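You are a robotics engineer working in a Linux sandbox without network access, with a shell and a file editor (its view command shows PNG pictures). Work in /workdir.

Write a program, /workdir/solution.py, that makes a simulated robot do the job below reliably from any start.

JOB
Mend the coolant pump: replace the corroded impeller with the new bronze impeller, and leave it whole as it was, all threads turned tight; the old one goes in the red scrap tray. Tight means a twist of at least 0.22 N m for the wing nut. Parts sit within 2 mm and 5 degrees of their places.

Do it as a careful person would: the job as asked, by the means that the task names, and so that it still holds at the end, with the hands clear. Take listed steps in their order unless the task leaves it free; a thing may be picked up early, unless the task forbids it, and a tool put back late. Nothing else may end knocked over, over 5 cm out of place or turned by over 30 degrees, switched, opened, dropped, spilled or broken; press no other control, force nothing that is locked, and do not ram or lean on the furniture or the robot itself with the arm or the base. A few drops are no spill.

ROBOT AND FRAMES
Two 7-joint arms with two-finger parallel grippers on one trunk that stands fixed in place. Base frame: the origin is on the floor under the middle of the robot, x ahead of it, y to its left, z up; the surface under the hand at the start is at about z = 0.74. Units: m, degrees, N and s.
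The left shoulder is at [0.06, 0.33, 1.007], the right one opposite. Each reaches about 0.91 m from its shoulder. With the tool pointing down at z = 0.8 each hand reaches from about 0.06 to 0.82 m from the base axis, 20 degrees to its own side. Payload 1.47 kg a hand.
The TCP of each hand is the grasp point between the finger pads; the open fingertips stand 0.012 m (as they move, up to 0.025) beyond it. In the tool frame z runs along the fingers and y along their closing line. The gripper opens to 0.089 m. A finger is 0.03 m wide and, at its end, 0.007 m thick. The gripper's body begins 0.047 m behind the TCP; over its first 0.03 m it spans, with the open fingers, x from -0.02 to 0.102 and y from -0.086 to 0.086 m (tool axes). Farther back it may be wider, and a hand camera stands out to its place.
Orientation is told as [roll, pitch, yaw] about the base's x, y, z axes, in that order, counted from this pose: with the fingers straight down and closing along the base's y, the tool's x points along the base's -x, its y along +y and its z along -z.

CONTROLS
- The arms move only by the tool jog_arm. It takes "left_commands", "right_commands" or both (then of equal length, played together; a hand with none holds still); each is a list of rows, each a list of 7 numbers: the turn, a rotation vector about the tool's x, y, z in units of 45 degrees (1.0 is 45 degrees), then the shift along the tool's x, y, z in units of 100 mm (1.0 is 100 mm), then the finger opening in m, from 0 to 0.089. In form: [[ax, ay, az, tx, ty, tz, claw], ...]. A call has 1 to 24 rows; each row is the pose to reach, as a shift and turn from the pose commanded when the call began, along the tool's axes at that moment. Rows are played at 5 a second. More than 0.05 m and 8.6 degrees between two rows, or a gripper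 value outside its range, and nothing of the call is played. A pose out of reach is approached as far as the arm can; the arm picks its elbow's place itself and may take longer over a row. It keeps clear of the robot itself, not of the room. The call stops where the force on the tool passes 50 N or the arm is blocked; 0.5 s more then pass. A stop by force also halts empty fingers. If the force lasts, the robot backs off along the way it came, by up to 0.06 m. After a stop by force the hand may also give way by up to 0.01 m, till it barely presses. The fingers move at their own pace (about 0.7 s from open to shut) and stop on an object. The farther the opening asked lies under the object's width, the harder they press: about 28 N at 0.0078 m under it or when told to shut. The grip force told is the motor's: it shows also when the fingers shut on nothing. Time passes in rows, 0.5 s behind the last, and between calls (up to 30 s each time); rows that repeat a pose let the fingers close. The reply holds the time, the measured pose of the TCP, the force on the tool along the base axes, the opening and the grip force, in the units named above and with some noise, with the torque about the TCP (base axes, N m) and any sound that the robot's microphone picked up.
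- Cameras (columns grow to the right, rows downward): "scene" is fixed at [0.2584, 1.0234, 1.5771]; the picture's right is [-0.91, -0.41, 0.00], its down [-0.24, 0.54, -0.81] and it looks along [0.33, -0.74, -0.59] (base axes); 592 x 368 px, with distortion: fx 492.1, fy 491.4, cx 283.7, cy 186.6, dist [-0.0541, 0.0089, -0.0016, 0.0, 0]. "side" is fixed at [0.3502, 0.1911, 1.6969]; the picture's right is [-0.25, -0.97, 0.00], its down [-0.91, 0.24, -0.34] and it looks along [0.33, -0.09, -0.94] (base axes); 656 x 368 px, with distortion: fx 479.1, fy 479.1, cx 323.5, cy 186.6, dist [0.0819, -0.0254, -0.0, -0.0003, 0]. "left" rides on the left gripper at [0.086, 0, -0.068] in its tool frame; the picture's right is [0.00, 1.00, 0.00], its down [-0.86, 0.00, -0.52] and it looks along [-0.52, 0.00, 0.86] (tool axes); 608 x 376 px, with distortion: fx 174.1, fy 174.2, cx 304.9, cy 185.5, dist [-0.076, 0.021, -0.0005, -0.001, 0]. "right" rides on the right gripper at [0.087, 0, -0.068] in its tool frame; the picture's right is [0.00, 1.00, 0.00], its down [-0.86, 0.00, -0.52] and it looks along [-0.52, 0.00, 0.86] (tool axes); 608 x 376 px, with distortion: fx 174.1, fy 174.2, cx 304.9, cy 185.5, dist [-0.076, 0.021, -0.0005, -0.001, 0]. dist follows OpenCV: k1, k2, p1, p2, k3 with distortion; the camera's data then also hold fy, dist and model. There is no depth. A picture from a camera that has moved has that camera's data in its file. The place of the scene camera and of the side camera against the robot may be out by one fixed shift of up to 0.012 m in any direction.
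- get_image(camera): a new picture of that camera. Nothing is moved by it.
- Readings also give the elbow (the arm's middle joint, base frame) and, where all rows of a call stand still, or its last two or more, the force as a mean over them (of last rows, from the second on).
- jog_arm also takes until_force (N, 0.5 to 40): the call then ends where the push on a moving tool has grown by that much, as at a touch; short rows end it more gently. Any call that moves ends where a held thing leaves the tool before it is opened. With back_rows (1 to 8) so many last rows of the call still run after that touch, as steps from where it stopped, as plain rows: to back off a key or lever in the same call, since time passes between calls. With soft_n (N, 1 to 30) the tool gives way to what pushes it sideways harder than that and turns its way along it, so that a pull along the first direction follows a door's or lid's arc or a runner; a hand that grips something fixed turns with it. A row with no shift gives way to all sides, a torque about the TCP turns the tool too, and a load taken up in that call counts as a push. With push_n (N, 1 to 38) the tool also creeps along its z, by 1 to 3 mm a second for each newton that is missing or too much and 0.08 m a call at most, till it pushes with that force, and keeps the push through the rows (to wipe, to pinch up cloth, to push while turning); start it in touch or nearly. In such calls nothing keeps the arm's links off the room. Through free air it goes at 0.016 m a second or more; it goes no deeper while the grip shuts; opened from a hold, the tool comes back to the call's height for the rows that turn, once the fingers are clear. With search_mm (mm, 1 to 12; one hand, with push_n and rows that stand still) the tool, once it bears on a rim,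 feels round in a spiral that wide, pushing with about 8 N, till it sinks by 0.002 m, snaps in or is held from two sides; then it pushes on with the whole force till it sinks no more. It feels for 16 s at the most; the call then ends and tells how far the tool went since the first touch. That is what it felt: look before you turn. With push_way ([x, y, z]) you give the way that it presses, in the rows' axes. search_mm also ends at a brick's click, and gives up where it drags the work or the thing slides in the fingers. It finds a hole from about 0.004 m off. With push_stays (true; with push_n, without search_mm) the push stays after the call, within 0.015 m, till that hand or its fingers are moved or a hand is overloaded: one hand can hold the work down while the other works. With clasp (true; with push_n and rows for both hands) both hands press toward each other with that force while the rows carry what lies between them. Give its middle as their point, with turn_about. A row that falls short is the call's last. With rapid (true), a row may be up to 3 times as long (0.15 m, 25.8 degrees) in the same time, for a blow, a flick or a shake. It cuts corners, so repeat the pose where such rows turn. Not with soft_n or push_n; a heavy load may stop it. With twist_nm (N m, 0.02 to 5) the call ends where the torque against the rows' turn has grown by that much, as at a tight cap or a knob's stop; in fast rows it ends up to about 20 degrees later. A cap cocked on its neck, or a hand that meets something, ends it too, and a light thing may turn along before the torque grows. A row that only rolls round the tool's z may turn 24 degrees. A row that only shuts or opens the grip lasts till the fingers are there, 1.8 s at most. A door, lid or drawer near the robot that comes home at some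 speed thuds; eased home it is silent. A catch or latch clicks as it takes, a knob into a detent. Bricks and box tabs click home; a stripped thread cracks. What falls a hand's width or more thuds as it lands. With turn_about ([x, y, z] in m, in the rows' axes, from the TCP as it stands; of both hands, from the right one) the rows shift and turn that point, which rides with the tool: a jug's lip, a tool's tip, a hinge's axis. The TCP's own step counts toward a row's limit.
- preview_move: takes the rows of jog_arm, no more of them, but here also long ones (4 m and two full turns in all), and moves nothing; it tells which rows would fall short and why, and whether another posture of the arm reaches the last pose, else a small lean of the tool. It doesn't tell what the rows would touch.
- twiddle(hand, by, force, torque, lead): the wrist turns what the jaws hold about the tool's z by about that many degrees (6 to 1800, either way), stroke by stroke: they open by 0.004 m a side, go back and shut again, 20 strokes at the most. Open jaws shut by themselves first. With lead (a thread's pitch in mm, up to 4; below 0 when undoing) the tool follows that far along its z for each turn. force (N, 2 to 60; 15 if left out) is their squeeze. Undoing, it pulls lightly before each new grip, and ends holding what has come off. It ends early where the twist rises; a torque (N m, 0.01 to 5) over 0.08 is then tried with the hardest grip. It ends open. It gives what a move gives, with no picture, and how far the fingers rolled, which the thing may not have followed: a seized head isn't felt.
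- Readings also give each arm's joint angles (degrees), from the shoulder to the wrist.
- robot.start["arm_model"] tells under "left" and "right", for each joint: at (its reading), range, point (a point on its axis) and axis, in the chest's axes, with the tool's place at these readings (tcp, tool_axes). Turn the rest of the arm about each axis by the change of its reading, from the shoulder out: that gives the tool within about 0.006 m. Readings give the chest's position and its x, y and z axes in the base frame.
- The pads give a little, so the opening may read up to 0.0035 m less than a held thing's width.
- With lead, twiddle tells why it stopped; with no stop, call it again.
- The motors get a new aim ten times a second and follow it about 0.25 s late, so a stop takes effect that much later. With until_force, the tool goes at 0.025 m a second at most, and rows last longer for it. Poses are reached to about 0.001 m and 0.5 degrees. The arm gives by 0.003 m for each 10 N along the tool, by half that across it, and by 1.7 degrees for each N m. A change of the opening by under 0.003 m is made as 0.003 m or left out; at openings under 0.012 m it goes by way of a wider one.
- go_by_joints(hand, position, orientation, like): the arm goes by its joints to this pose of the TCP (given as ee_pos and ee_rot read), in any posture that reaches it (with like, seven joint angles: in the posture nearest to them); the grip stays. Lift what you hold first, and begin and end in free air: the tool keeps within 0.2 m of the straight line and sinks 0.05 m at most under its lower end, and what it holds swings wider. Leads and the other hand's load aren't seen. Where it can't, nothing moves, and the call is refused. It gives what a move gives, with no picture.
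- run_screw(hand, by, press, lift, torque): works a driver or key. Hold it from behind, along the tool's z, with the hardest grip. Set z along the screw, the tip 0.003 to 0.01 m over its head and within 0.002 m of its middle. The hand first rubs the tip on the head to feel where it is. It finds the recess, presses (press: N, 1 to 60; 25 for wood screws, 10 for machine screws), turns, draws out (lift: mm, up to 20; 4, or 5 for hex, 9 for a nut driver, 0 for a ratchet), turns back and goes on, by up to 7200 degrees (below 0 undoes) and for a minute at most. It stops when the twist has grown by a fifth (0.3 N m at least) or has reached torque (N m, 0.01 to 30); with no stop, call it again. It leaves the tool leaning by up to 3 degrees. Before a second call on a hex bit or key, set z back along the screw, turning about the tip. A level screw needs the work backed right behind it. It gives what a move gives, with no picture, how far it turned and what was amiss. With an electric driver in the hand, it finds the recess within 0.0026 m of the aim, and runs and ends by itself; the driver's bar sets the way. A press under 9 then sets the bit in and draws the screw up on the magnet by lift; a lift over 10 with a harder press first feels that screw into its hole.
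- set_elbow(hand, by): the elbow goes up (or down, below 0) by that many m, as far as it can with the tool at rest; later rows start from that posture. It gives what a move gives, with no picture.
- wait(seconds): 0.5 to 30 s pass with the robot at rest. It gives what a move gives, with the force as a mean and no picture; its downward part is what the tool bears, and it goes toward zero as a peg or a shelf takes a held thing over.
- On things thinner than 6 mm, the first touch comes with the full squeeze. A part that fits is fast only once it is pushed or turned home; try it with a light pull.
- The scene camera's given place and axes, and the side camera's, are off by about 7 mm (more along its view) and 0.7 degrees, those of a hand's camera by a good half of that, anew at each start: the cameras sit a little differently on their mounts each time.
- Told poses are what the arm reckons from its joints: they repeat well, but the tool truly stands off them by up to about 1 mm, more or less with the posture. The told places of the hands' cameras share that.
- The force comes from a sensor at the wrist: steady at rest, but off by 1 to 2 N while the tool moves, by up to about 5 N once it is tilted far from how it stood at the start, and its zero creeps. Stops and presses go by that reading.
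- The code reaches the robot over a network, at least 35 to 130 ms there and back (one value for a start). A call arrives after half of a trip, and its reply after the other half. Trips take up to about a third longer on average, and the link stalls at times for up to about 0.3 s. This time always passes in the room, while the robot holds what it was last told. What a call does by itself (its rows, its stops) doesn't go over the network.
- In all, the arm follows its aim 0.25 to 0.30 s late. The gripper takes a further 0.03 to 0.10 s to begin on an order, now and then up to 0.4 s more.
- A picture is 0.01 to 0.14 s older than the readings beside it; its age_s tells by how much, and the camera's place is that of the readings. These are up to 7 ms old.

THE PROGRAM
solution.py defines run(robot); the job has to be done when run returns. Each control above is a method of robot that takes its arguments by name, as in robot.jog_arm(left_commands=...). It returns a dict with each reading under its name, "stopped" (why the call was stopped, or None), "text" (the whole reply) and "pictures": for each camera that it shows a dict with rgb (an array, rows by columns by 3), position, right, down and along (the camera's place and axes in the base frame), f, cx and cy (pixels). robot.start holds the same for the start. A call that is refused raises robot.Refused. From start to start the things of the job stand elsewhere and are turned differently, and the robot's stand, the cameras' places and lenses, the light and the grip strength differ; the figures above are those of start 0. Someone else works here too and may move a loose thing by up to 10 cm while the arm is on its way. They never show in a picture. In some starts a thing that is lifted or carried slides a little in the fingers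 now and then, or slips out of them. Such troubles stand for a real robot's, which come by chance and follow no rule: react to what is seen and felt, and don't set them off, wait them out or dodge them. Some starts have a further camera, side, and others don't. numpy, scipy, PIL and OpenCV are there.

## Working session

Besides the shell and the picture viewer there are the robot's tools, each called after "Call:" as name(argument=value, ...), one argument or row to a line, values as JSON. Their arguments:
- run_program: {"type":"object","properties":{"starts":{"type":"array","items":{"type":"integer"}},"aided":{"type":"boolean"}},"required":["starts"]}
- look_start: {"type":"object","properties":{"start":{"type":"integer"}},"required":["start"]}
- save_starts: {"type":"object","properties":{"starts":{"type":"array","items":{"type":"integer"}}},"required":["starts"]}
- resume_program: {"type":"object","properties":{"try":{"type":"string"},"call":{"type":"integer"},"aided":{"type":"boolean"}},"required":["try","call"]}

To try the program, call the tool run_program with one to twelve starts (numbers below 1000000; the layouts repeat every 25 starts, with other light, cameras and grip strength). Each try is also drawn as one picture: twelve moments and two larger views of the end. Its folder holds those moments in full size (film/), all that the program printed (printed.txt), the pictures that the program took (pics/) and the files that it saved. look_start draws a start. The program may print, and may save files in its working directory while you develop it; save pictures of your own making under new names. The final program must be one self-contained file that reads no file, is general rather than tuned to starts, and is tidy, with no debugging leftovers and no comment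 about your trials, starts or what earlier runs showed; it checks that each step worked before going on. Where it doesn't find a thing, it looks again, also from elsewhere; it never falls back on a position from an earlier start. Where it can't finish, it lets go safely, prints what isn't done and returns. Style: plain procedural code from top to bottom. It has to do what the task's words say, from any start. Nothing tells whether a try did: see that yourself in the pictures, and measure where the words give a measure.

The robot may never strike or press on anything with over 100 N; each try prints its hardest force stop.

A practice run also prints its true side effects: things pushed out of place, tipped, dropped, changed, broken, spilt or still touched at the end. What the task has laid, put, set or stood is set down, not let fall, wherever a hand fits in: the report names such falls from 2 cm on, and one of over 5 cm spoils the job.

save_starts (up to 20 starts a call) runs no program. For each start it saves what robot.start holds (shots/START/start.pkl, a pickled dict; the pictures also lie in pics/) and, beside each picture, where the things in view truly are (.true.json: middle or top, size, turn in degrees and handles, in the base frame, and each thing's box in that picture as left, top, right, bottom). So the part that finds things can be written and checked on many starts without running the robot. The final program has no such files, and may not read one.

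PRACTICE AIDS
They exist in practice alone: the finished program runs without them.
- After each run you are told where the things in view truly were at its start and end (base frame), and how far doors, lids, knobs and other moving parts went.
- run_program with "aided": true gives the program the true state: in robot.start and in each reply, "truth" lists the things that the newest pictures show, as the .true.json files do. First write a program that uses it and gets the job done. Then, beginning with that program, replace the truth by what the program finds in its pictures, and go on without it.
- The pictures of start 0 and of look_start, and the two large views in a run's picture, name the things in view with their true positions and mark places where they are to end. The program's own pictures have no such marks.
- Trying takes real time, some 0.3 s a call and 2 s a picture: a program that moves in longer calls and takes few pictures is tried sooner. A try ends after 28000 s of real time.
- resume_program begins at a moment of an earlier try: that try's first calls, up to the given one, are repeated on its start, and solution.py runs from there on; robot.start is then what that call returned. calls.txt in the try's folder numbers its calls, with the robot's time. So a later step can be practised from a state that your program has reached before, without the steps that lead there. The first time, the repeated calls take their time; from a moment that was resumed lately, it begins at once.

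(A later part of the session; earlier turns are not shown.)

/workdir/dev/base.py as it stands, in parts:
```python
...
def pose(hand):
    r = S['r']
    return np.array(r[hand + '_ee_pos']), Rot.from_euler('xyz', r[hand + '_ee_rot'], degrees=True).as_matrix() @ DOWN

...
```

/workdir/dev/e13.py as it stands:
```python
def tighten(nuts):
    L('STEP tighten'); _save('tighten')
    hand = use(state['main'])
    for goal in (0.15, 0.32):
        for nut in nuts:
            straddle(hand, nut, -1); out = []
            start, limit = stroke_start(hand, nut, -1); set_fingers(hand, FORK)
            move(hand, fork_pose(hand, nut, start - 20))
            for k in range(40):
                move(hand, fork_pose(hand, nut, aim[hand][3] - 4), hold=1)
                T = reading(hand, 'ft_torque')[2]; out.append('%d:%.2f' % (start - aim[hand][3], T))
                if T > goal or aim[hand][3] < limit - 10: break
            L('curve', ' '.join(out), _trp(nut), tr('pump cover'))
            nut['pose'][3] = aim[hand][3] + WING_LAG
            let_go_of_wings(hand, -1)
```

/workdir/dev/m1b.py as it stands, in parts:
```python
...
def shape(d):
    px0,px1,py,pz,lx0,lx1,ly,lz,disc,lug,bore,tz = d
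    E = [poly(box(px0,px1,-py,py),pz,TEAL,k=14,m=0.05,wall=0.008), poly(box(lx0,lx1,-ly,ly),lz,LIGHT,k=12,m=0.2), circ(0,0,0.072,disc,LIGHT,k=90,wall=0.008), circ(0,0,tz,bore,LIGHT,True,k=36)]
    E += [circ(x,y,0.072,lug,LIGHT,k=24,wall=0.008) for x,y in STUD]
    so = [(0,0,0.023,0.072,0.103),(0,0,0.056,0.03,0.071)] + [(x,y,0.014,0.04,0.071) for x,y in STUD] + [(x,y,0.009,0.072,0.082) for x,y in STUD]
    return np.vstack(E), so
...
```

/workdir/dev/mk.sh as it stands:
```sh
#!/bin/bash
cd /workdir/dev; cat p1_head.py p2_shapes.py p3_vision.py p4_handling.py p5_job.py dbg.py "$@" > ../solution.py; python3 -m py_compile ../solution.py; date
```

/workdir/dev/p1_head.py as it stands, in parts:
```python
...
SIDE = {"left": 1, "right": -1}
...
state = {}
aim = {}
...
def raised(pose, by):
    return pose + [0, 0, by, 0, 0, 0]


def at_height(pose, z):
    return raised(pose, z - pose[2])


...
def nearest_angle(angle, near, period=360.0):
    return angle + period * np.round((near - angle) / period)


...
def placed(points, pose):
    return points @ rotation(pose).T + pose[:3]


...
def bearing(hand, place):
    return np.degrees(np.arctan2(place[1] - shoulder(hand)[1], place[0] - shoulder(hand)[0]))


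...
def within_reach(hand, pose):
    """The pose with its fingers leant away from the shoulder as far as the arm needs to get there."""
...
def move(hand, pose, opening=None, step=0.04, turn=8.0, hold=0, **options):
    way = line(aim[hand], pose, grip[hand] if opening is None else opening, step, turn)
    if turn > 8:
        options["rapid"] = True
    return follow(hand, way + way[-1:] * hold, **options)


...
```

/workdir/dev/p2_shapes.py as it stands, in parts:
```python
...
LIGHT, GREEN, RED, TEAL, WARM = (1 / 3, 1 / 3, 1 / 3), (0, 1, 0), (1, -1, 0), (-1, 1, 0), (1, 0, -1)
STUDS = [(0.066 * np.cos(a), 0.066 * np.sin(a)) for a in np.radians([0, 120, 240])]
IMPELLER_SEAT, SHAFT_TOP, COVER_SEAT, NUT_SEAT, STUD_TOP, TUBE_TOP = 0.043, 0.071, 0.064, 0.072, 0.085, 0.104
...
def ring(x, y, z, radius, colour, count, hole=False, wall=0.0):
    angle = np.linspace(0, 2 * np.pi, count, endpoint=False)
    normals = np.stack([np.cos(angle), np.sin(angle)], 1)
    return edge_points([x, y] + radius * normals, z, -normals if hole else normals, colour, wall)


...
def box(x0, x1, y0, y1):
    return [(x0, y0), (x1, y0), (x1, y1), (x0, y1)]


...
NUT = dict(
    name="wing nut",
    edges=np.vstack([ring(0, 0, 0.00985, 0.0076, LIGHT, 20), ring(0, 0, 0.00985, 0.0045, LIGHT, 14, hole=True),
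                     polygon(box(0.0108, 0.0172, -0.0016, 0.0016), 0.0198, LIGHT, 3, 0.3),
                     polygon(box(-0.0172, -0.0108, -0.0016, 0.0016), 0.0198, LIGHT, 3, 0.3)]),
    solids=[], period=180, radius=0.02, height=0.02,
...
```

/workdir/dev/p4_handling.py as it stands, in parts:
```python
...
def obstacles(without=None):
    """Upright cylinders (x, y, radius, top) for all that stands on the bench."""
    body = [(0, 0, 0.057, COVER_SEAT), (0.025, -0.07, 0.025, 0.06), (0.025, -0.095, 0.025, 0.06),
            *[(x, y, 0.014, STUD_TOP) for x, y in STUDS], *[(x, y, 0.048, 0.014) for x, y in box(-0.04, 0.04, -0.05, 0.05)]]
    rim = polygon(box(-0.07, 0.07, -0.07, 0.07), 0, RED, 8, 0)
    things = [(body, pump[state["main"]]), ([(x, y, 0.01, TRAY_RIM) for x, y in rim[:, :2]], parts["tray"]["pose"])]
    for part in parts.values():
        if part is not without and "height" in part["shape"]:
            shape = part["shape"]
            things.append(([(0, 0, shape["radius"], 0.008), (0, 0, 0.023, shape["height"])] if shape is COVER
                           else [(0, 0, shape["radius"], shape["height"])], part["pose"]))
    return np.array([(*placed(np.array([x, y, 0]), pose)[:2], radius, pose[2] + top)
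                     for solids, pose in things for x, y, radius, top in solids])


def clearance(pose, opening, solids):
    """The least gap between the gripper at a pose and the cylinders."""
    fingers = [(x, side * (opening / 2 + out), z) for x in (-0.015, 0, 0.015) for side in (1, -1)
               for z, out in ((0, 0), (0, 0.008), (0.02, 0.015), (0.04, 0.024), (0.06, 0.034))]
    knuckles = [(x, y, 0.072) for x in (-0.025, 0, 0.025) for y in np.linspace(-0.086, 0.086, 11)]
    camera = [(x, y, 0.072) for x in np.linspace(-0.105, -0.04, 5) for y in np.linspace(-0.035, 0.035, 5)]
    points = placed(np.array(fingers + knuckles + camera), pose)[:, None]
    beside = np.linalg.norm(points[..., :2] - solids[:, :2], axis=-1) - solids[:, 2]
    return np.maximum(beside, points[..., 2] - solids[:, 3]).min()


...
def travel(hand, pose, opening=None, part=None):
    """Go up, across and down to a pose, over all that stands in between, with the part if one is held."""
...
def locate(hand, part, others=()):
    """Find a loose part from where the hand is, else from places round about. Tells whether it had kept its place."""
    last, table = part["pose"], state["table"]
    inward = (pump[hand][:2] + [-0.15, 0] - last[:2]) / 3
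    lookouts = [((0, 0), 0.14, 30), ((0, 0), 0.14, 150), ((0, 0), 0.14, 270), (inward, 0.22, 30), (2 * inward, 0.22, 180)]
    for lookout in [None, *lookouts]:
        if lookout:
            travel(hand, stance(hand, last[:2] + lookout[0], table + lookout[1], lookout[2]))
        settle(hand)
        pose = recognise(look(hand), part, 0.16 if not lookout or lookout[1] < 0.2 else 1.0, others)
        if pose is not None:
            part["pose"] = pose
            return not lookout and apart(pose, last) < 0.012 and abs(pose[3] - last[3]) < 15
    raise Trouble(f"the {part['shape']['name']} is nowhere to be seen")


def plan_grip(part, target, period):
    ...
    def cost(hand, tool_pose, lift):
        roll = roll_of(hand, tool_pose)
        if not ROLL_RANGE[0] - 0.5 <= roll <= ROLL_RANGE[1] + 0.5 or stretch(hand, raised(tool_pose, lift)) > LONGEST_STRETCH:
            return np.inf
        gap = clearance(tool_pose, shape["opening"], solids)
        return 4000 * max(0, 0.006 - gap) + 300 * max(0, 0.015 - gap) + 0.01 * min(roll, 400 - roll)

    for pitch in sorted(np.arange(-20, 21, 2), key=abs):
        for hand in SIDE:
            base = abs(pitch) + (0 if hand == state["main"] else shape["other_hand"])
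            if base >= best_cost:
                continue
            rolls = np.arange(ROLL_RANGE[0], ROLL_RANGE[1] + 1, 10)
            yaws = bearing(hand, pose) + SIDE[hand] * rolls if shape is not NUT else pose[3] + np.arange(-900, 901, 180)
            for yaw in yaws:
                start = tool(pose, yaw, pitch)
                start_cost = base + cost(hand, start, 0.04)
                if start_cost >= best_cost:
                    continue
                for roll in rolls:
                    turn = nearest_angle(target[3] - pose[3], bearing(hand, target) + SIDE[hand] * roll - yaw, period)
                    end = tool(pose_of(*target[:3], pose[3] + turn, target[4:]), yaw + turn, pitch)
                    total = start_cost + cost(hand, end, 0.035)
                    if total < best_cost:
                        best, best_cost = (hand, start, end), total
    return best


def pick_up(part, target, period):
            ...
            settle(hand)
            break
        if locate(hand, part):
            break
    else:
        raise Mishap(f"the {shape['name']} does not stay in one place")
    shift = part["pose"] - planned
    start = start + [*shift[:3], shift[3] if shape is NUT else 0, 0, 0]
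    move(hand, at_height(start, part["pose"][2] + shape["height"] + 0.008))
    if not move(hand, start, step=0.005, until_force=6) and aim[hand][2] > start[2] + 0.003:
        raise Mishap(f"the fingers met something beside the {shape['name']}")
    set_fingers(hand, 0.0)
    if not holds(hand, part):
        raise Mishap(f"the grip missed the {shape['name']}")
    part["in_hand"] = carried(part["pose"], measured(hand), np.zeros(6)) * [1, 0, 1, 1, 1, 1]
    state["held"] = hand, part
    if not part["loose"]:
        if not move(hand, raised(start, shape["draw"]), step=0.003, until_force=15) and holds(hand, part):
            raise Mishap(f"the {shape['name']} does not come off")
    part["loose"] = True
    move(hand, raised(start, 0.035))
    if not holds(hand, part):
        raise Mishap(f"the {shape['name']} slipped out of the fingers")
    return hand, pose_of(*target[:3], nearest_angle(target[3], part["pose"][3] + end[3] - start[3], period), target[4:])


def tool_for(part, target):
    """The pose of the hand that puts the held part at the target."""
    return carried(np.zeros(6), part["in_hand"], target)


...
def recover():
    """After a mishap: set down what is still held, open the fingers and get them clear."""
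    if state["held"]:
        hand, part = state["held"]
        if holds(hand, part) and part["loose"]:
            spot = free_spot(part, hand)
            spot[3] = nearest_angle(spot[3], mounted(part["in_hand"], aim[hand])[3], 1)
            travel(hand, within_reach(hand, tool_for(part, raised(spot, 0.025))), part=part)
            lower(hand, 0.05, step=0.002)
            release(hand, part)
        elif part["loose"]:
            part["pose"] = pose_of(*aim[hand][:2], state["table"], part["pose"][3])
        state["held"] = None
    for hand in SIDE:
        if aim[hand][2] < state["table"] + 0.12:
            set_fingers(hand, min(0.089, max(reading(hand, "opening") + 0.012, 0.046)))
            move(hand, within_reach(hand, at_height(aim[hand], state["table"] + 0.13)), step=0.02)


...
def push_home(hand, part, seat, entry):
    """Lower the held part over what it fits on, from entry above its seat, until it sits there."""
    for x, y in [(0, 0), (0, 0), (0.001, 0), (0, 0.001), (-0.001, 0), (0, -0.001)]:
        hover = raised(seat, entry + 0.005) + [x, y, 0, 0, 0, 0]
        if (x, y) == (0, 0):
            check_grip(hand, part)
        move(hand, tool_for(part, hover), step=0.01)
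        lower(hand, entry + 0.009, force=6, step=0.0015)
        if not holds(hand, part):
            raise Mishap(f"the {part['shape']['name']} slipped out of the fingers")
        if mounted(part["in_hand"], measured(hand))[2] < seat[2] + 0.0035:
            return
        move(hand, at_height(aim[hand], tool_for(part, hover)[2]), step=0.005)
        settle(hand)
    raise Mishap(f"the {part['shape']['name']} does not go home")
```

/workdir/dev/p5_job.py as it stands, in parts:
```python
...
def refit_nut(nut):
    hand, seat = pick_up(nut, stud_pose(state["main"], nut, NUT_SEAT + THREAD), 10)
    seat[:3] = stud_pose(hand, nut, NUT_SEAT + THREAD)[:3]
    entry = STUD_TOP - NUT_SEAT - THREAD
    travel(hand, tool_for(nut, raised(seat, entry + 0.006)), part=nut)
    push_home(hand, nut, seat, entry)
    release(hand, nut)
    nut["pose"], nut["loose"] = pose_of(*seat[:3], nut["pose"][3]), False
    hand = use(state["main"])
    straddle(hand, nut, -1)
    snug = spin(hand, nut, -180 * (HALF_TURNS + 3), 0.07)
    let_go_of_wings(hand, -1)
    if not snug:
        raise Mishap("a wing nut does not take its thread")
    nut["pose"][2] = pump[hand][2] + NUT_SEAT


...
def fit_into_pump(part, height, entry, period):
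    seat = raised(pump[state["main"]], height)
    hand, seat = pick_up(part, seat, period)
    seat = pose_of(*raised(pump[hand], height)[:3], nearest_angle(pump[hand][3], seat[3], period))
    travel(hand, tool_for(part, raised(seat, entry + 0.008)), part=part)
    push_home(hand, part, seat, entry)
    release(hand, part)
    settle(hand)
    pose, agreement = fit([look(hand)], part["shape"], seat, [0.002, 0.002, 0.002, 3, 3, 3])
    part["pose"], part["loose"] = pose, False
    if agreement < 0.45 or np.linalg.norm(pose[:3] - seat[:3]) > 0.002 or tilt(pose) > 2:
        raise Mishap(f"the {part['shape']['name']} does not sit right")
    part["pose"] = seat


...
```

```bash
    parts["old"] = dict(shape=OLD_IMPELLER, pose=raised(P, IMPELLER_SEAT), loose=False)
    parts['tray']=dict(shape=TRAY,pose=pose_of(*T['scrap']['top'][:2],0.74,T['scrap']['yaw']))
    parts['new']=dict(shape=NEW_IMPELLER,pose=pose_of(*T['bronze impeller']['centre'][:2],0.74,T['bronze impeller']['yaw']+90))
    out=[];t0=time.process_time()
    def do(k,target,period):
        p=parts[k]; r=plan_grip(p,target,period)
        if not r: out.append('NONE'); p['pose']=target; return
        h,a,b=r; so=obstacles(p)
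        out.append('%s%d/%d,%d(%d,%d)'%(h[0],tilt(a)+.1,roll_of(h,a),roll_of(h,b),1000*clearance(a,p['shape']['opening'],so),1000*clearance(b,p['shape']['opening'],so)))
        p['pose']=pose_of(*target[:3],p['pose'][3]+b[3]-a[3])
    for k in (0,1,2,'cover'): do(k,free_spot(parts[k],main),10)
    img=np.dstack([state['bare']*120]*3).astype(np.uint8)
    for x,y,r,t in obstacles(): cv2.circle(img,(int((y+0.56)/CELL),int((x-0.28)/CELL)),int(r/CELL),(255,255,0),1)
    ims.append(np.ascontiguousarray(img[::-1,::-1]))
    do('old',raised(parts['tray']['pose'],0.004),10); do('new',raised(P,IMPELLER_SEAT),60); do('cover',raised(P,COVER_SEAT),360)
    for k in range(3): do(k,stud_pose(main,parts[k],NUT_SEAT+THREAD),10)
    print(s,' '.join(out),'%.1f'%(time.process_time()-t0))
mont(ims,'../v/a.png',5)
E
python3 t.py
```

```text
0 l0/40,29(9,61) l0/40,38(5,23) l0/40,318(9,31) l0/40,29(8,62) l8/30,33(-5,19) l0/30,69(47,-5) l0/30,40(62,8) l0/29,36(23,9) l0/38,314(40,8) l0/318,44(31,9) 7.2
1 l0/40,29(9,32) l0/40,318(5,31) l0/40,38(9,25) l0/40,30(8,47) l0/30,43(-5,16) l0/40,36(31,-5) l0/30,39(65,8) l0/29,36(32,9) l0/318,314(23,8) l0/38,44(41,9) 6.5
2 r0/40,36(8,52) r4/40,37(5,43) r0/40,315(2,24) r0/30,31(8,46) r0/30,34(-5,21) l0/29,59(30,-5) r0/40,38(44,7) r0/36,36(25,8) r0/37,55(49,9) r0/315,316(40,8) 7.9
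3 r4/40,34(8,53) r0/40,35(7,33) r0/40,316(4,22) r0/30,39(7,44) r0/30,38(-5,16) r0/30,63(67,-5) r0/40,30(44,7) r4/34,31(25,8) r0/35,49(58,9) r0/316,319(24,8) 9.6
4 r0/40,33(9,42) r0/40,37(6,49) r0/40,314(3,20) r0/30,29(8,43) r0/30,32(-5,21) NONE r0/30,30(43,8) r0/33,32(23,8) r0/37,51(49,9) r0/314,311(32,8) 2.8
5 r10/40,37(9,64) r0/40,37(5,40) r0/40,318(3,23) r0/30,33(8,47) r0/30,37(-5,22) l0/30,43(22,-5) r0/40,36(45,7) r8/37,164(22,9) r0/37,52(45,9) r0/318,314(31,8) 5.5
6 r0/40,36(8,52) r4/40,37(5,43) r0/40,49(2,23) r0/30,29(8,47) r0/30,29(-5,20) r4/210,75(6,-5) r0/30,30(47,8) r0/36,36(43,8) r0/37,55(26,9) r0/49,316(23,8) 2.7
7 l0/40,37(8,39) l0/40,31(4,28) l0/40,32(6,23) l0/30,31(7,56) r0/30,29(-5,22) l0/280,35(17,-5) l0/40,38(54,7) l0/37,32(23,8) l0/31,320(23,8) l0/32,50(61,8) 6.5
8 l0/40,37(8,39) l0/40,37(4,18) l0/40,40(6,16) l0/30,32(7,59) r0/30,36(-5,20) l0/30,40(38,-5) l0/40,37(94,7) l0/37,32(22,8) l0/37,320(48,8) l0/40,50(16,8) 10.9
9 l0/40,34(9,58) l0/40,33(2,39) l2/40,29(5,16) l0/30,35(8,44) r0/30,29(-5,20) l0/29,30(16,-5) l0/40,34(45,7) l0/34,35(22,8) l0/33,315(39,8) l0/29,54(14,8) 7.1
10 r0/40,38(8,57) r0/40,38(6,40) r0/40,318(3,23) r0/30,34(8,44) r0/30,31(-5,20) r0/40,55(17,-5) r0/40,35(45,7) r0/38,32(22,8) r0/38,51(44,9) r0/318,311(25,8) 10.1
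11 l0/40,37(8,39) l0/40,31(4,28) l0/40,32(6,23) l0/30,31(7,56) l2/30,38(-5,21) l0/40,32(24,-5) l0/40,38(54,7) l0/37,32(23,8) l0/31,320(23,8) l0/32,50(61,8) 6.5
12 l4/40,34(9,15) l0/40,33(4,37) l0/40,315(7,20) l0/40,36(8,56) l0/30,38(-5,20) NONE l0/29,33(52,7) l2/34,160(13,9) l0/33,318(23,8) l0/315,48(44,9) 1.8
13 l0/40,34(9,45) l0/40,33(2,39) l2/40,314(5,20) l0/30,35(8,47) l0/30,36(-5,20) l0/40,38(28,-5) l0/40,34(49,7) l0/34,35(42,8) l0/33,315(23,8) l0/314,54(46,9) 7.0
14 l8/40,31(9,54) l0/40,30(3,27) l0/40,29(6,19) l0/30,33(8,56) r0/30,36(-5,20) l2/29,49(54,-5) l0/40,36(61,7) l6/31,164(21,9) l0/30,313(27,8) l0/29,52(20,8) 3.9
15 l0/40,32(9,61) l0/40,31(5,25) l0/40,29(8,22) l0/40,29(8,46) l0/30,30(-5,20) l0/30,63(36,-5) l0/30,40(46,8) l0/32,38(21,9) l0/31,315(25,8) l0/29,46(23,8) 6.8
16 r0/40,36(8,52) r4/40,37(5,43) r0/40,315(2,24) r0/30,30(8,49) r0/30,36(-5,22) l0/29,50(126,-5) r0/40,39(46,7) r0/36,36(25,8) r0/37,55(49,9) r0/315,316(27,8) 4.7
17 l0/40,34(9,45) l0/40,33(2,39) l2/40,314(5,20) l0/30,38(8,45) l2/30,33(-5,20) l0/30,57(43,-5) l0/39,31(45,8) l0/34,35(42,8) l0/33,315(23,8) l0/314,54(46,9) 7.0
18 r4/40,34(8,45) r0/40,316(7,21) r0/40,35(4,18) r0/30,30(7,45) r0/30,37(-5,20) r0/50,34(36,-5) r0/30,29(45,7) r4/34,31(23,8) r0/316,49(42,9) r0/35,319(91,8) 9.2
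19 l0/40,34(9,58) l0/40,33(2,39) l2/40,29(5,16) l0/30,34(8,48) r0/30,32(-5,20) l0/40,35(28,-5) l0/40,35(51,7) l0/34,35(22,8) l0/33,315(39,8) l0/29,54(14,8) 7.0
20 l0/40,37(8,39) l0/40,32(4,23) l0/40,40(6,16) l0/30,35(7,59) r0/30,35(-5,20) l0/30,55(31,-5) l0/40,34(73,7) l0/37,32(22,8) l0/32,320(58,8) l0/40,50(16,8) 11.5
21 r0/40,32(9,32) r4/40,39(5,15) r0/40,32(2,24) r0/30,33(8,43) r0/30,35(-5,20) r0/29,30(36,-5) r0/39,36(43,7) r0/32,36(31,8) r0/39,55(11,9) r0/32,316(94,8) 11.4
22 r4/40,34(8,53) r0/40,35(7,33) r0/40,316(4,22) r0/30,32(7,45) r0/30,33(-5,20) r2/30,59(38,-5) r0/40,37(44,7) r4/34,31(25,8) r0/35,49(58,9) r0/316,319(39,8) 6.7
23 l0/40,37(8,39) l0/40,39(4,28) l0/40,40(6,16) l0/30,33(7,47) r0/30,35(-5,22) l0/309,49(24,-5) l0/40,36(87,7) l0/37,32(22,8) l0/39,320(55,8) l0/40,50(16,8) 9.6
24 l0/40,37(8,39) l0/40,31(4,28) l0/40,32(6,23) l0/30,31(7,56) l0/30,30(-5,20) l0/30,38(47,-5) l0/40,38(54,7) l0/37,32(23,8) l0/31,320(23,8) l0/32,50(61,8) 6.9
```

View /workdir/v/a.png

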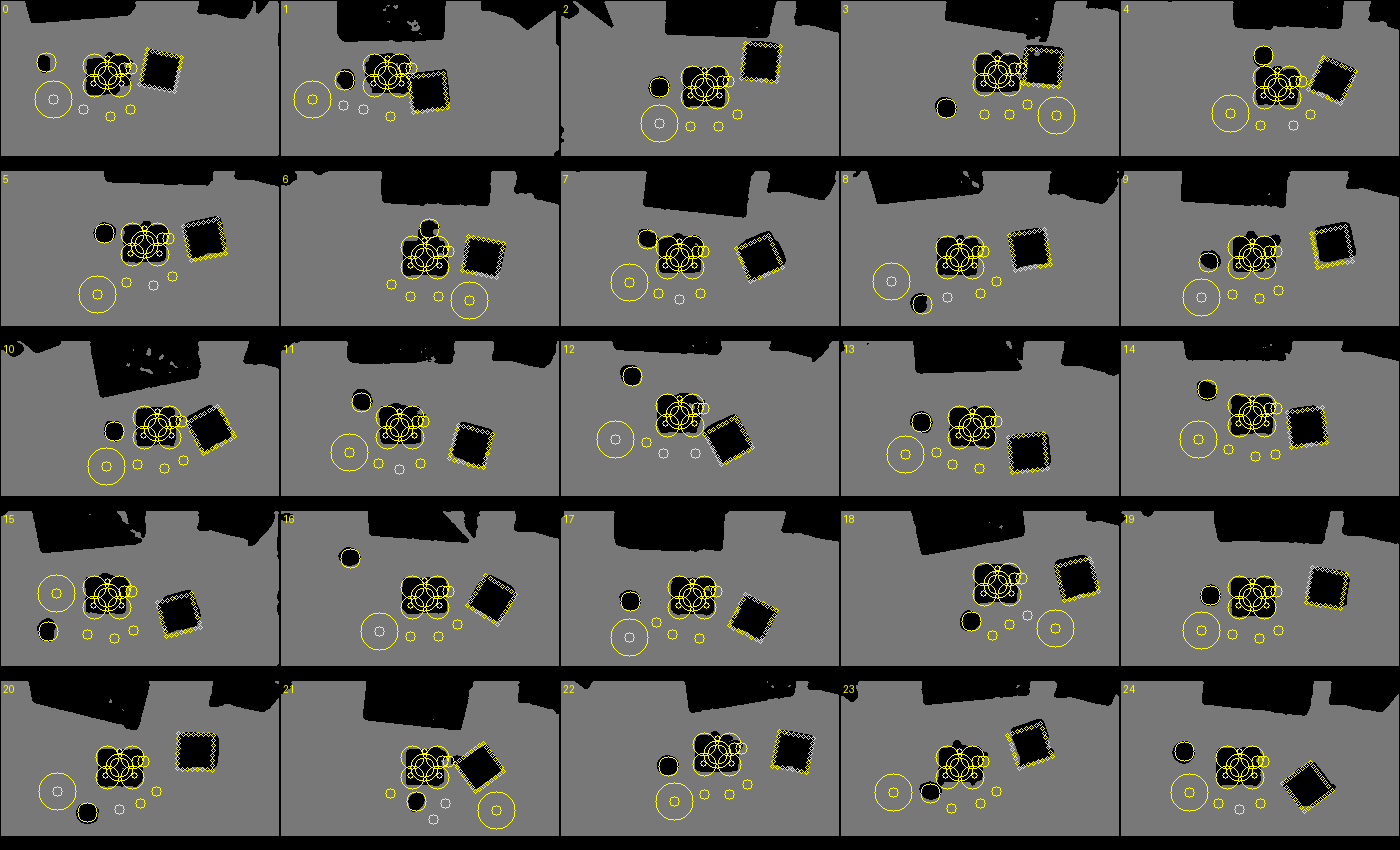

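```bash
cd /workdir/dev; python3 - <<'E'
s=open('p4_handling.py').read()
s=s.replace('''    body = [(0, 0, 0.057, COVER_SEAT), (0.025, -0.07, 0.025, 0.06), (0.025, -0.095, 0.025, 0.06),
            *[(x, y, 0.014, STUD_TOP) for x, y in STUDS], *[(x, y, 0.048, 0.014) for x, y in box(-0.04, 0.04, -0.05, 0.05)]]
''','''    body = [(0, 0, 0.057, IMPELLER_SEAT), (0.025, -0.07, 0.025, 0.06), (0.025, -0.095, 0.025, 0.06),
            *[(x, y, 0.007, COVER_SEAT) for x, y in ring(0, 0, 0, 0.051, RED, 30)[:, :2]],
            *[(x, y, 0.014, COVER_SEAT) for x, y in STUDS], *[(x, y, 0.007, STUD_TOP) for x, y in STUDS],
            *[(x, y, 0.048, 0.014) for x, y in box(-0.04, 0.04, -0.05, 0.05)]]
''')
s=s.replace("start_cost = base + cost(hand, start, 0.04)","start_cost = base + cost(hand, start, 0.005 if part[\"loose\"] else shape[\"draw\"])")
s=s.replace("total = start_cost + cost(hand, end, 0.035)","total = start_cost + cost(hand, end, shape[\"draw\"] + 0.003)")
s=s.replace("    move(hand, raised(start, 0.035))\n","    move(hand, within_reach(hand, raised(start, 0.035)))\n")
s=s.replace("abs(pose[3] - last[3]) < 15","abs(pose[3] - last[3]) < 8")
s=s.replace("    move(hand, at_height(start, part[\"pose\"][2] + shape[\"height\"] + 0.008))","    move(hand, within_reach(hand, at_height(start, part[\"pose\"][2] + shape[\"height\"] + 0.008)))")
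s=s.replace('''        hand, part = state["held"]
        if holds''','''        hand, part = state["held"]
        move(hand, aim[hand])
        if holds''')
s=s.replace("    return np.array([(*placed(np.array([x, y, 0]), pose)[:2], radius, pose[2] + top)\n                     for solids, pose in things for x, y, radius, top in solids])",
"    rows = [(np.array(solids), pose) for solids, pose in things]\n    return np.vstack([np.column_stack([placed(solids[:, :3] * [1, 1, 0], pose)[:, :2], solids[:, 2], pose[2] + solids[:, 3]])\n                      for solids, pose in rows])")
s=s.replace('''                for roll in rolls:
                    turn = nearest_angle(target[3] - pose[3], bearing(hand, target) + SIDE[hand] * roll - yaw, period)
''','''                for turn in set(nearest_angle(target[3] - pose[3], bearing(hand, target) + SIDE[hand] * rolls - yaw, period)):
''')
open('p4_handling.py','w').write(s)
s=open('p5_job.py').read()
s=s.replace("    travel(hand, tool_for(nut, raised(seat, entry + 0.006)), part=nut)","    travel(hand, tool_for(nut, raised(seat, entry + 0.005)), part=nut)")
s=s.replace("raised(seat, entry + 0.008)","raised(seat, entry + 0.005)")
open('p5_job.py','w').write(s)
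E
python3 t.py | cut -c1-200; ./mk.sh e13.py
```

```text
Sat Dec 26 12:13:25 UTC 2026Traceback (most recent call last):
  File "/workdir/dev/t.py", line 26, in <module>
    do('old',raised(parts['tray']['pose'],0.004),10); do('new',raised(P,IMPELLER_SEAT),60); do('cover',raised(P,COVER_SEAT),360)
                                                      ~~^^^^^^^^^^^^^^^^^^^^^^^^^^^^^^^^^^
  File "/workdir/dev/t.py", line 17, in do
    p=parts[k]; r=plan_grip(p,target,period)
                  ~~~~~~~~~^^^^^^^^^^^^^^^^^
  File "<string>", line 609, in plan_grip
KeyError: 'loose'
```

```bash
cd /workdir/dev; sed -i "s/\['yaw'\]+90))/['yaw']+90),loose=True)/; s/p\['pose'\]=pose_of(\*target\[:3\],p\['pose'\]\[3\]+b\[3\]-a\[3\])/&; p['loose']=True/" t.py; cp t.py tplan.py; python3 tplan.py | cut -c1-200
```

```text
0 l0/40,29(10,61) l0/40,38(5,23) l0/40,318(10,31) l0/30,29(8,62) l8/30,33(10,19) l0/30,69(47,10) l0/30,30(62,8) l0/29,36(23,10) l0/38,314(40,10) l0/318,44(31,10) 1.6
1 l0/40,29(10,32) l0/40,318(5,31) l0/40,38(10,25) l0/30,30(8,47) l0/30,33(10,15) l0/40,36(30,10) l0/29,29(65,8) l0/29,36(32,10) l0/318,314(23,10) l0/38,44(41,10) 0.7
2 r0/40,36(10,52) r4/40,37(5,43) r0/40,315(2,24) r0/30,31(8,46) r0/30,34(10,21) l0/29,59(30,10) r0/40,38(44,8) r0/36,36(25,10) r0/37,55(49,10) r0/315,316(40,10) 1.1
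3 r4/40,34(10,53) r0/40,35(7,33) r0/40,316(4,22) r0/30,39(8,44) r0/30,38(10,16) r0/60,33(67,10) r0/40,30(44,8) r2/34,171(23,11) r0/35,49(58,10) r0/316,319(24,10) 0.9
4 r0/40,33(10,42) r0/40,37(6,49) r0/40,314(3,20) r0/30,29(8,43) r0/30,32(10,21) r8/179,41(17,10) r0/30,30(43,8) r0/33,32(23,10) r0/37,51(49,10) r0/314,311(32,10) 1.0
5 r8/40,37(11,64) r0/40,37(5,40) r0/40,318(3,23) r0/30,33(8,47) r0/30,37(10,22) l0/30,43(22,10) r0/40,36(45,8) r6/37,174(22,11) r0/37,52(45,10) r0/318,314(31,10) 1.1
6 r0/40,36(10,52) r4/40,37(5,43) r0/40,49(2,23) r0/30,29(8,47) r0/30,29(10,20) r4/200,65(11,10) r0/30,30(47,8) r0/36,36(43,10) r0/37,55(26,10) r0/49,316(23,10) 1.0
7 l0/40,37(10,39) l0/40,31(4,28) l0/40,32(6,23) l0/30,31(8,56) r0/30,29(10,22) l0/100,35(17,10) l0/40,38(54,8) l0/37,32(23,10) l0/31,320(23,10) l0/32,50(61,10) 0.9
8 l0/40,37(10,39) l0/40,37(4,18) l0/40,40(6,16) l0/30,32(8,59) r0/30,36(10,20) l0/30,40(38,10) l0/40,37(94,8) l0/37,32(22,10) l0/37,320(48,10) l0/40,50(16,10) 1.0
9 l0/40,34(10,58) l0/40,33(2,39) l2/40,29(5,16) l0/30,35(8,44) r0/30,29(10,20) l0/29,30(23,10) l0/40,34(45,8) l0/34,35(22,10) l0/33,315(39,10) l0/29,54(14,10) 1.0
10 r0/40,38(10,57) r0/40,38(6,40) r0/40,318(3,23) r0/30,34(8,44) r0/30,31(10,20) r0/30,45(20,10) r0/40,35(45,8) r0/38,32(22,10) r0/38,51(44,10) r0/318,311(25,10) 1.0
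11 l0/40,37(10,39) l0/40,31(4,28) l0/40,32(6,23) l0/30,31(8,56) l2/30,38(10,21) l0/40,32(24,10) l0/40,38(54,8) l0/37,32(23,10) l0/31,320(23,10) l0/32,50(61,10) 0.9
12 l2/40,34(11,14) l0/40,33(4,37) l0/40,315(7,20) l0/30,36(8,56) l0/30,38(10,20) l10/170,59(71,10) l0/39,33(57,8) l2/34,30(14,11) l0/33,318(23,10) l0/315,48(44,10) 0.7
13 l0/40,34(10,45) l0/40,33(2,39) l2/40,314(5,20) l0/30,35(8,47) l0/30,36(10,20) l0/40,38(28,10) l0/40,34(49,8) l0/34,35(42,10) l0/33,315(23,10) l0/314,54(46,10) 0.8
14 l8/40,31(11,54) l0/40,30(3,27) l0/40,29(6,19) l0/30,33(8,56) r0/30,36(10,20) l0/29,49(55,10) l0/40,36(61,8) l6/31,34(21,11) l0/30,313(27,10) l0/29,52(20,10) 1.1
15 l0/40,32(10,61) l0/40,31(5,25) l0/40,29(9,22) l0/30,29(8,46) l0/30,30(10,20) l0/59,33(34,10) l0/30,30(46,8) l0/32,38(21,10) l0/31,315(25,10) l0/29,46(23,10) 0.7
16 r0/40,36(10,52) r4/40,37(5,43) r0/40,315(2,24) r0/30,30(8,49) r0/30,36(10,22) l0/29,50(126,10) r0/40,39(46,8) r0/36,36(25,10) r0/37,55(49,10) r0/315,316(27,10) 1.1
17 l0/40,34(10,45) l0/40,33(2,39) l2/40,314(5,20) l0/30,38(8,45) l2/30,33(10,20) l0/30,57(43,10) l0/39,31(45,8) l0/34,35(42,10) l0/33,315(23,10) l0/314,54(46,10) 1.1
18 r4/40,34(10,45) r0/40,316(7,21) r0/40,35(4,18) r0/30,30(8,45) r0/30,37(10,20) r0/50,34(36,10) r0/30,29(45,8) r2/34,171(21,11) r0/316,49(42,10) r0/35,319(91,10) 0.9
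19 l0/40,34(10,58) l0/40,33(2,39) l2/40,29(5,16) l0/30,34(8,48) r0/30,32(10,20) l0/40,35(27,10) l0/40,35(51,8) l0/34,35(22,10) l0/33,315(39,10) l0/29,54(14,10) 1.1
20 l0/40,37(10,39) l0/40,32(4,23) l0/40,40(6,16) l0/30,35(8,59) r0/30,35(10,20) l0/30,55(31,10) l0/40,34(73,8) l0/37,32(22,10) l0/32,320(58,10) l0/40,50(16,10) 1.0
21 r0/40,32(10,32) r4/40,39(5,15) r0/40,32(2,24) r0/30,33(8,43) r0/30,35(10,20) r0/29,30(36,10) r0/39,36(43,8) r0/32,36(31,10) r0/39,55(11,10) r0/32,316(94,10) 1.2
22 r4/40,34(10,53) r0/40,35(7,33) r0/40,316(4,22) r0/30,32(8,45) r0/30,33(10,20) r2/30,59(38,10) r0/40,37(44,8) r2/34,171(23,11) r0/35,49(58,10) r0/316,319(39,10) 0.9
23 l0/40,37(10,39) l0/40,39(4,28) l0/40,40(6,16) l0/30,33(8,47) r0/30,35(10,22) l0/309,49(24,10) l0/40,36(87,8) l0/37,32(22,10) l0/39,320(55,10) l0/40,50(16,10) 1.0
24 l0/40,37(10,39) l0/40,31(4,28) l0/40,32(6,23) l0/30,31(8,56) l0/30,30(10,20) l0/30,38(47,10) l0/40,38(54,8) l0/37,32(23,10) l0/31,320(23,10) l0/32,50(61,10) 0.7
```

```bash
cd /workdir/dev; sed -i 's/(0.02, 0.015), (0.04, 0.024)/(0.02, 0.012), (0.04, 0.024)/; s/(0, 0, 0.023, shape\["height"\])/(0, 0, 0.022, shape["height"])/' p4_handling.py; ./mk.sh e13.py
```

```text
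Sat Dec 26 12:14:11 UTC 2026
```

Call:
run_program(
  starts=[0,5,4,12],
  aided=true,
)

```text
start 0: the program ran to its end; ended at 143 s after 54 calls; force stops 0; side effects: none; picture: runs/017_start0/film.png
truly, at the start (base frame, m): bronze impeller middle [0.712, 0.372, 0.754], turned -107.0 degrees; pump cover middle [0.671, 0.13, 0.824], turned -90.0 degrees; wing nut middle [0.726, 0.13, 0.822], turned -90.0 degrees; wing nut middle [0.627, 0.187, 0.822], turned -90.0 degrees; wing nut middle [0.627, 0.073, 0.822], turned -90.0 degrees; corroded impeller middle [0.66, 0.13, 0.797], turned -90.0 degrees; scrap top [0.677, -0.083, 0.744], turned -102.0 degrees
truly, at the end (base frame, m): bronze impeller middle [0.712, 0.372, 0.754], turned -107.0 degrees; pump cover middle [0.671, 0.13, 0.824], turned -90.0 degrees; wing nut middle [0.726, 0.13, 0.829], turned -156.0 degrees; wing nut middle [0.627, 0.187, 0.822], turned -90.0 degrees; wing nut middle [0.627, 0.073, 0.822], turned -90.0 degrees; corroded impeller middle [0.66, 0.13, 0.797], turned -90.0 degrees; scrap top [0.677, -0.083, 0.744], turned -102.0 degrees
Not done: the wing nut cannot be gripped where it lies

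start 5: the program ran to its end; ended at 145 s after 54 calls; force stops 0; side effects: none; picture: runs/017_start5/film.png
truly, at the start (base frame, m): bronze impeller middle [0.706, 0.14, 0.754], turned -150.0 degrees; pump cover middle [0.672, -0.02, 0.824], turned -90.0 degrees; wing nut middle [0.726, -0.02, 0.822], turned -90.0 degrees; wing nut middle [0.627, 0.037, 0.822], turned -90.0 degrees; wing nut middle [0.627, -0.077, 0.822], turned -90.0 degrees; corroded impeller middle [0.66, -0.02, 0.797], turned -90.0 degrees; scrap top [0.681, -0.258, 0.744], turned -78.0 degrees
truly, at the end (base frame, m): bronze impeller middle [0.706, 0.14, 0.754], turned -150.0 degrees; pump cover middle [0.672, -0.02, 0.824], turned -90.0 degrees; wing nut middle [0.726, -0.02, 0.829], turned 167.0 degrees; wing nut middle [0.627, 0.037, 0.822], turned -90.0 degrees; wing nut middle [0.627, -0.077, 0.822], turned -90.0 degrees; corroded impeller middle [0.66, -0.02, 0.797], turned -90.0 degrees; scrap top [0.681, -0.258, 0.744], turned -78.0 degrees
Not done: the wing nut cannot be gripped where it lies

start 4: the program ran to its end; ended at 141 s after 54 calls; force stops 0; side effects: none; picture: runs/017_start4/film.png
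truly, at the start (base frame, m): bronze impeller middle [0.737, -0.015, 0.754], turned -109.0 degrees; pump cover middle [0.622, -0.07, 0.824], turned -90.0 degrees; wing nut middle [0.676, -0.07, 0.822], turned -90.0 degrees; wing nut middle [0.577, -0.013, 0.822], turned -90.0 degrees; wing nut middle [0.577, -0.127, 0.822], turned -90.0 degrees; corroded impeller middle [0.61, -0.07, 0.797], turned -90.0 degrees; scrap top [0.638, -0.288, 0.744], turned -114.0 degrees; red scrap tray middle [0.638, -0.288, 0.755], turned -114.0 degrees
truly, at the end (base frame, m): bronze impeller middle [0.737, -0.015, 0.754], turned -109.0 degrees; pump cover middle [0.622, -0.07, 0.824], turned -90.0 degrees; wing nut middle [0.676, -0.07, 0.829], turned 164.0 degrees; wing nut middle [0.577, -0.013, 0.822], turned -90.0 degrees; wing nut middle [0.577, -0.127, 0.822], turned -90.0 degrees; corroded impeller middle [0.61, -0.07, 0.797], turned -90.0 degrees; scrap top [0.638, -0.288, 0.744], turned -114.0 degrees
Not done: the wing nut cannot be gripped where it lies

start 12: the program ran to its end; ended at 146 s after 54 calls; force stops 0; side effects: none; picture: runs/017_start12/film.png
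truly, at the start (base frame, m): bronze impeller middle [0.816, 0.27, 0.754], turned -81.0 degrees; pump cover middle [0.671, 0.08, 0.824], turned -90.0 degrees; wing nut middle [0.726, 0.08, 0.822], turned -90.0 degrees; wing nut middle [0.627, 0.137, 0.822], turned -90.0 degrees; wing nut middle [0.627, 0.023, 0.822], turned -90.0 degrees; corroded impeller middle [0.66, 0.08, 0.797], turned -90.0 degrees; scrap top [0.556, -0.115, 0.744], turned -61.0 degrees; red scrap tray middle [0.556, -0.115, 0.755], turned -61.0 degrees
truly, at the end (base frame, m): bronze impeller middle [0.816, 0.27, 0.754], turned -81.0 degrees; pump cover middle [0.671, 0.08, 0.824], turned -90.0 degrees; wing nut middle [0.726, 0.08, 0.829], turned -158.0 degrees; wing nut middle [0.627, 0.137, 0.822], turned -90.0 degrees; wing nut middle [0.627, 0.023, 0.822], turned -90.0 degrees; corroded impeller middle [0.66, 0.08, 0.797], turned -90.0 degrees; scrap top [0.556, -0.115, 0.744], turned -61.0 degrees
Not done: the wing nut cannot be gripped where it lies
```

```bash
cd /workdir; cut -c1-220 runs/017_start0/log.txt
```

```text
   4.9 #3    look 0 left
   4.9 #3      fit pump [659.8 127.1 739.3|-0.0 -0.2 -0.3] d [ 0.8  0.1 -0.7] q 0.91 
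  14.8 #7    look 1 right
  16.9 #9    look 2 right
  19.1 #11    look 3 right
  21.2 #13    look 4 right
  21.2 #13      fit pump [659.9 130.7 737.8|0.5 -0.0 -0.2] d [ 0.1  3.7 -1.5] q 0.87 [ 0.0007  0.0049  0.004  -0.0001  0.0073 -0.0044]
  25.5 #15   lower True sank 6.1 r [660.0 130.6 847.6|7.5 6.4 -8.6] F [0.1, 0.2, 0.8] T [-0.04, -0.01, 0.0] o 0.0301 0.1
  26.5 #16      fit pump [659.3 130.4 741.3|0.3 0.0 -0.2] d [-0.6 -0.3 -0. ] q 0.86 [ 0.0009  0.0067  0.0009 -0.      0.0057 -0.0018]
  36.8 #21    look 5 left
  39.0 #23    look 6 left
  41.1 #25    look 7 left
  43.3 #27    look 8 left
  43.3 #27      fit pump [661.1 130.7 739.1|0.0 0.0 -0.1] d [ 1.3  3.7 -0.2] q 0.84 [0.0019 0.0026 0.0018 0.0046 0.0051 0.0028]
  48.0 #29   lower True sank 10.7 l [661.0 132.1 844.4|11.9 0.2 0.1] F [-0.4, -0.1, 0.5] T [0.06, -0.04, 0.01] o 0.0301 0.1
  49.0 #30      fit pump [661.0 130.7 740.4|0.1 0.0 -0.1] d [-0.  0. -0.] q 0.85 [0.0019 0.0033 0.0007 0.0048 0.0052 0.0026]
  49.0 #30      fit wing nut [726.6 130.7 812.3|90.1 0.1 -0.2] d [-0.5 -0.1 -0.1] q 0.65 
  49.0 #30      fit wing nut [726.5 130.9 815.9|96.9 -0.1 -0.1] d [-0.5  0.1 -0.2] q 0.27 
  49.0 #30      fit wing nut [727.0 130.8 819.8|51.4 0.0 0.0] d [-0.   0.  -0.1] q 0.30 
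  49.0 #30      fit wing nut [628.0 187.5 812.5|269.8 -0.0 -0.1] d [-0.  -0.3  0.1] q 0.61 
  49.0 #30      fit wing nut [627.9 187.5 812.5|269.5 0.0 -0.1] d [-0.1 -0.3 -3.6] q 0.63 
  49.0 #30      fit wing nut [628.0 188.4 820.4|235.6 -0.1 -0.0] d [0.  0.6 0.5] q 0.28 
  49.0 #30      fit wing nut [628.0 73.4 812.2|-89.3 -0.1 -0.1] d [-0.1 -0.1 -0.2] q 0.64 
  49.0 #30      fit wing nut [628.3 73.7 815.1|55.1 -0.0 0.0] d [ 0.2  0.2 -1. ] q 0.33 
  49.0 #30      fit wing nut [628.0 73.3 818.2|-98.2 0.1 -0.1] d [-0.1 -0.3 -1.7] q 0.28 
  49.0 #30      fit scrap tray [678.7 -91.8 734.8|-12.5 0.4 -0.1] d [ 2.7 -5.5 -5.6] q 0.93 
  49.0 #30      fit bronze impeller [688.0 356.0 740.4|-30.0 0.0 0.0] d [0. 0. 0.] q 0.00 
  49.0 #30      fit bronze impeller [712.3 372.4 741.3|-16.9 0.2 -0.1] d [ 0.3 -1.6  0.9] q 0.92 
  49.0 #30 STEP remove_nut
 133.0 #49   spin 2453 (1.2,) -> False turned 2453 wing 23 [([0.726, 0.13, 0.829], -156.0, 0)]
 133.0 #49       l [727.1 131.1 817.8|233.7 -0.1 -0.1] F [0.0, -0.5, 0.1] T [0.08, 0.0, -0.01] o 0.0211 0.1
 134.7 #50   plan wing nut [727.0 130.8 819.9|2543.4 0.0 0.0] None cpu 0.0
 134.7 #50 RECOVER <run_path>.Trouble: the wing nut cannot be gripped where it lies [('bronze impeller', [0.712, 0.372, 0.754], 0), ('pump cover', [0.671, 0.13, 0.824], 0), ('wing nut', [0.726, 0.13, 0.829], 0), ('wing n
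 135.8 #51   fingers 0.058 l [727.0 131.4 817.5|218.5 0.1 -0.1] F [-0.3, -0.5, 0.1] T [0.08, -0.04, 0.0] o 0.0583 0.0
```

```bash
cd /workdir/dev; python3 - <<'E'
s=open('p4_handling.py').read()
s=s.replace('''            yaws = bearing(hand, pose) + SIDE[hand] * rolls if shape is not NUT else pose[3] + np.arange(-900, 901, 180)
            for yaw in yaws:
''','''            yaws = bearing(hand, pose) + SIDE[hand] * rolls
            for yaw in set(nearest_angle(pose[3], yaws, 180)) if shape is NUT else yaws:
''')
open('p4_handling.py','w').write(s)
E
./mk.sh e13.py
```

```text
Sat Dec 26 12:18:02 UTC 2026
```

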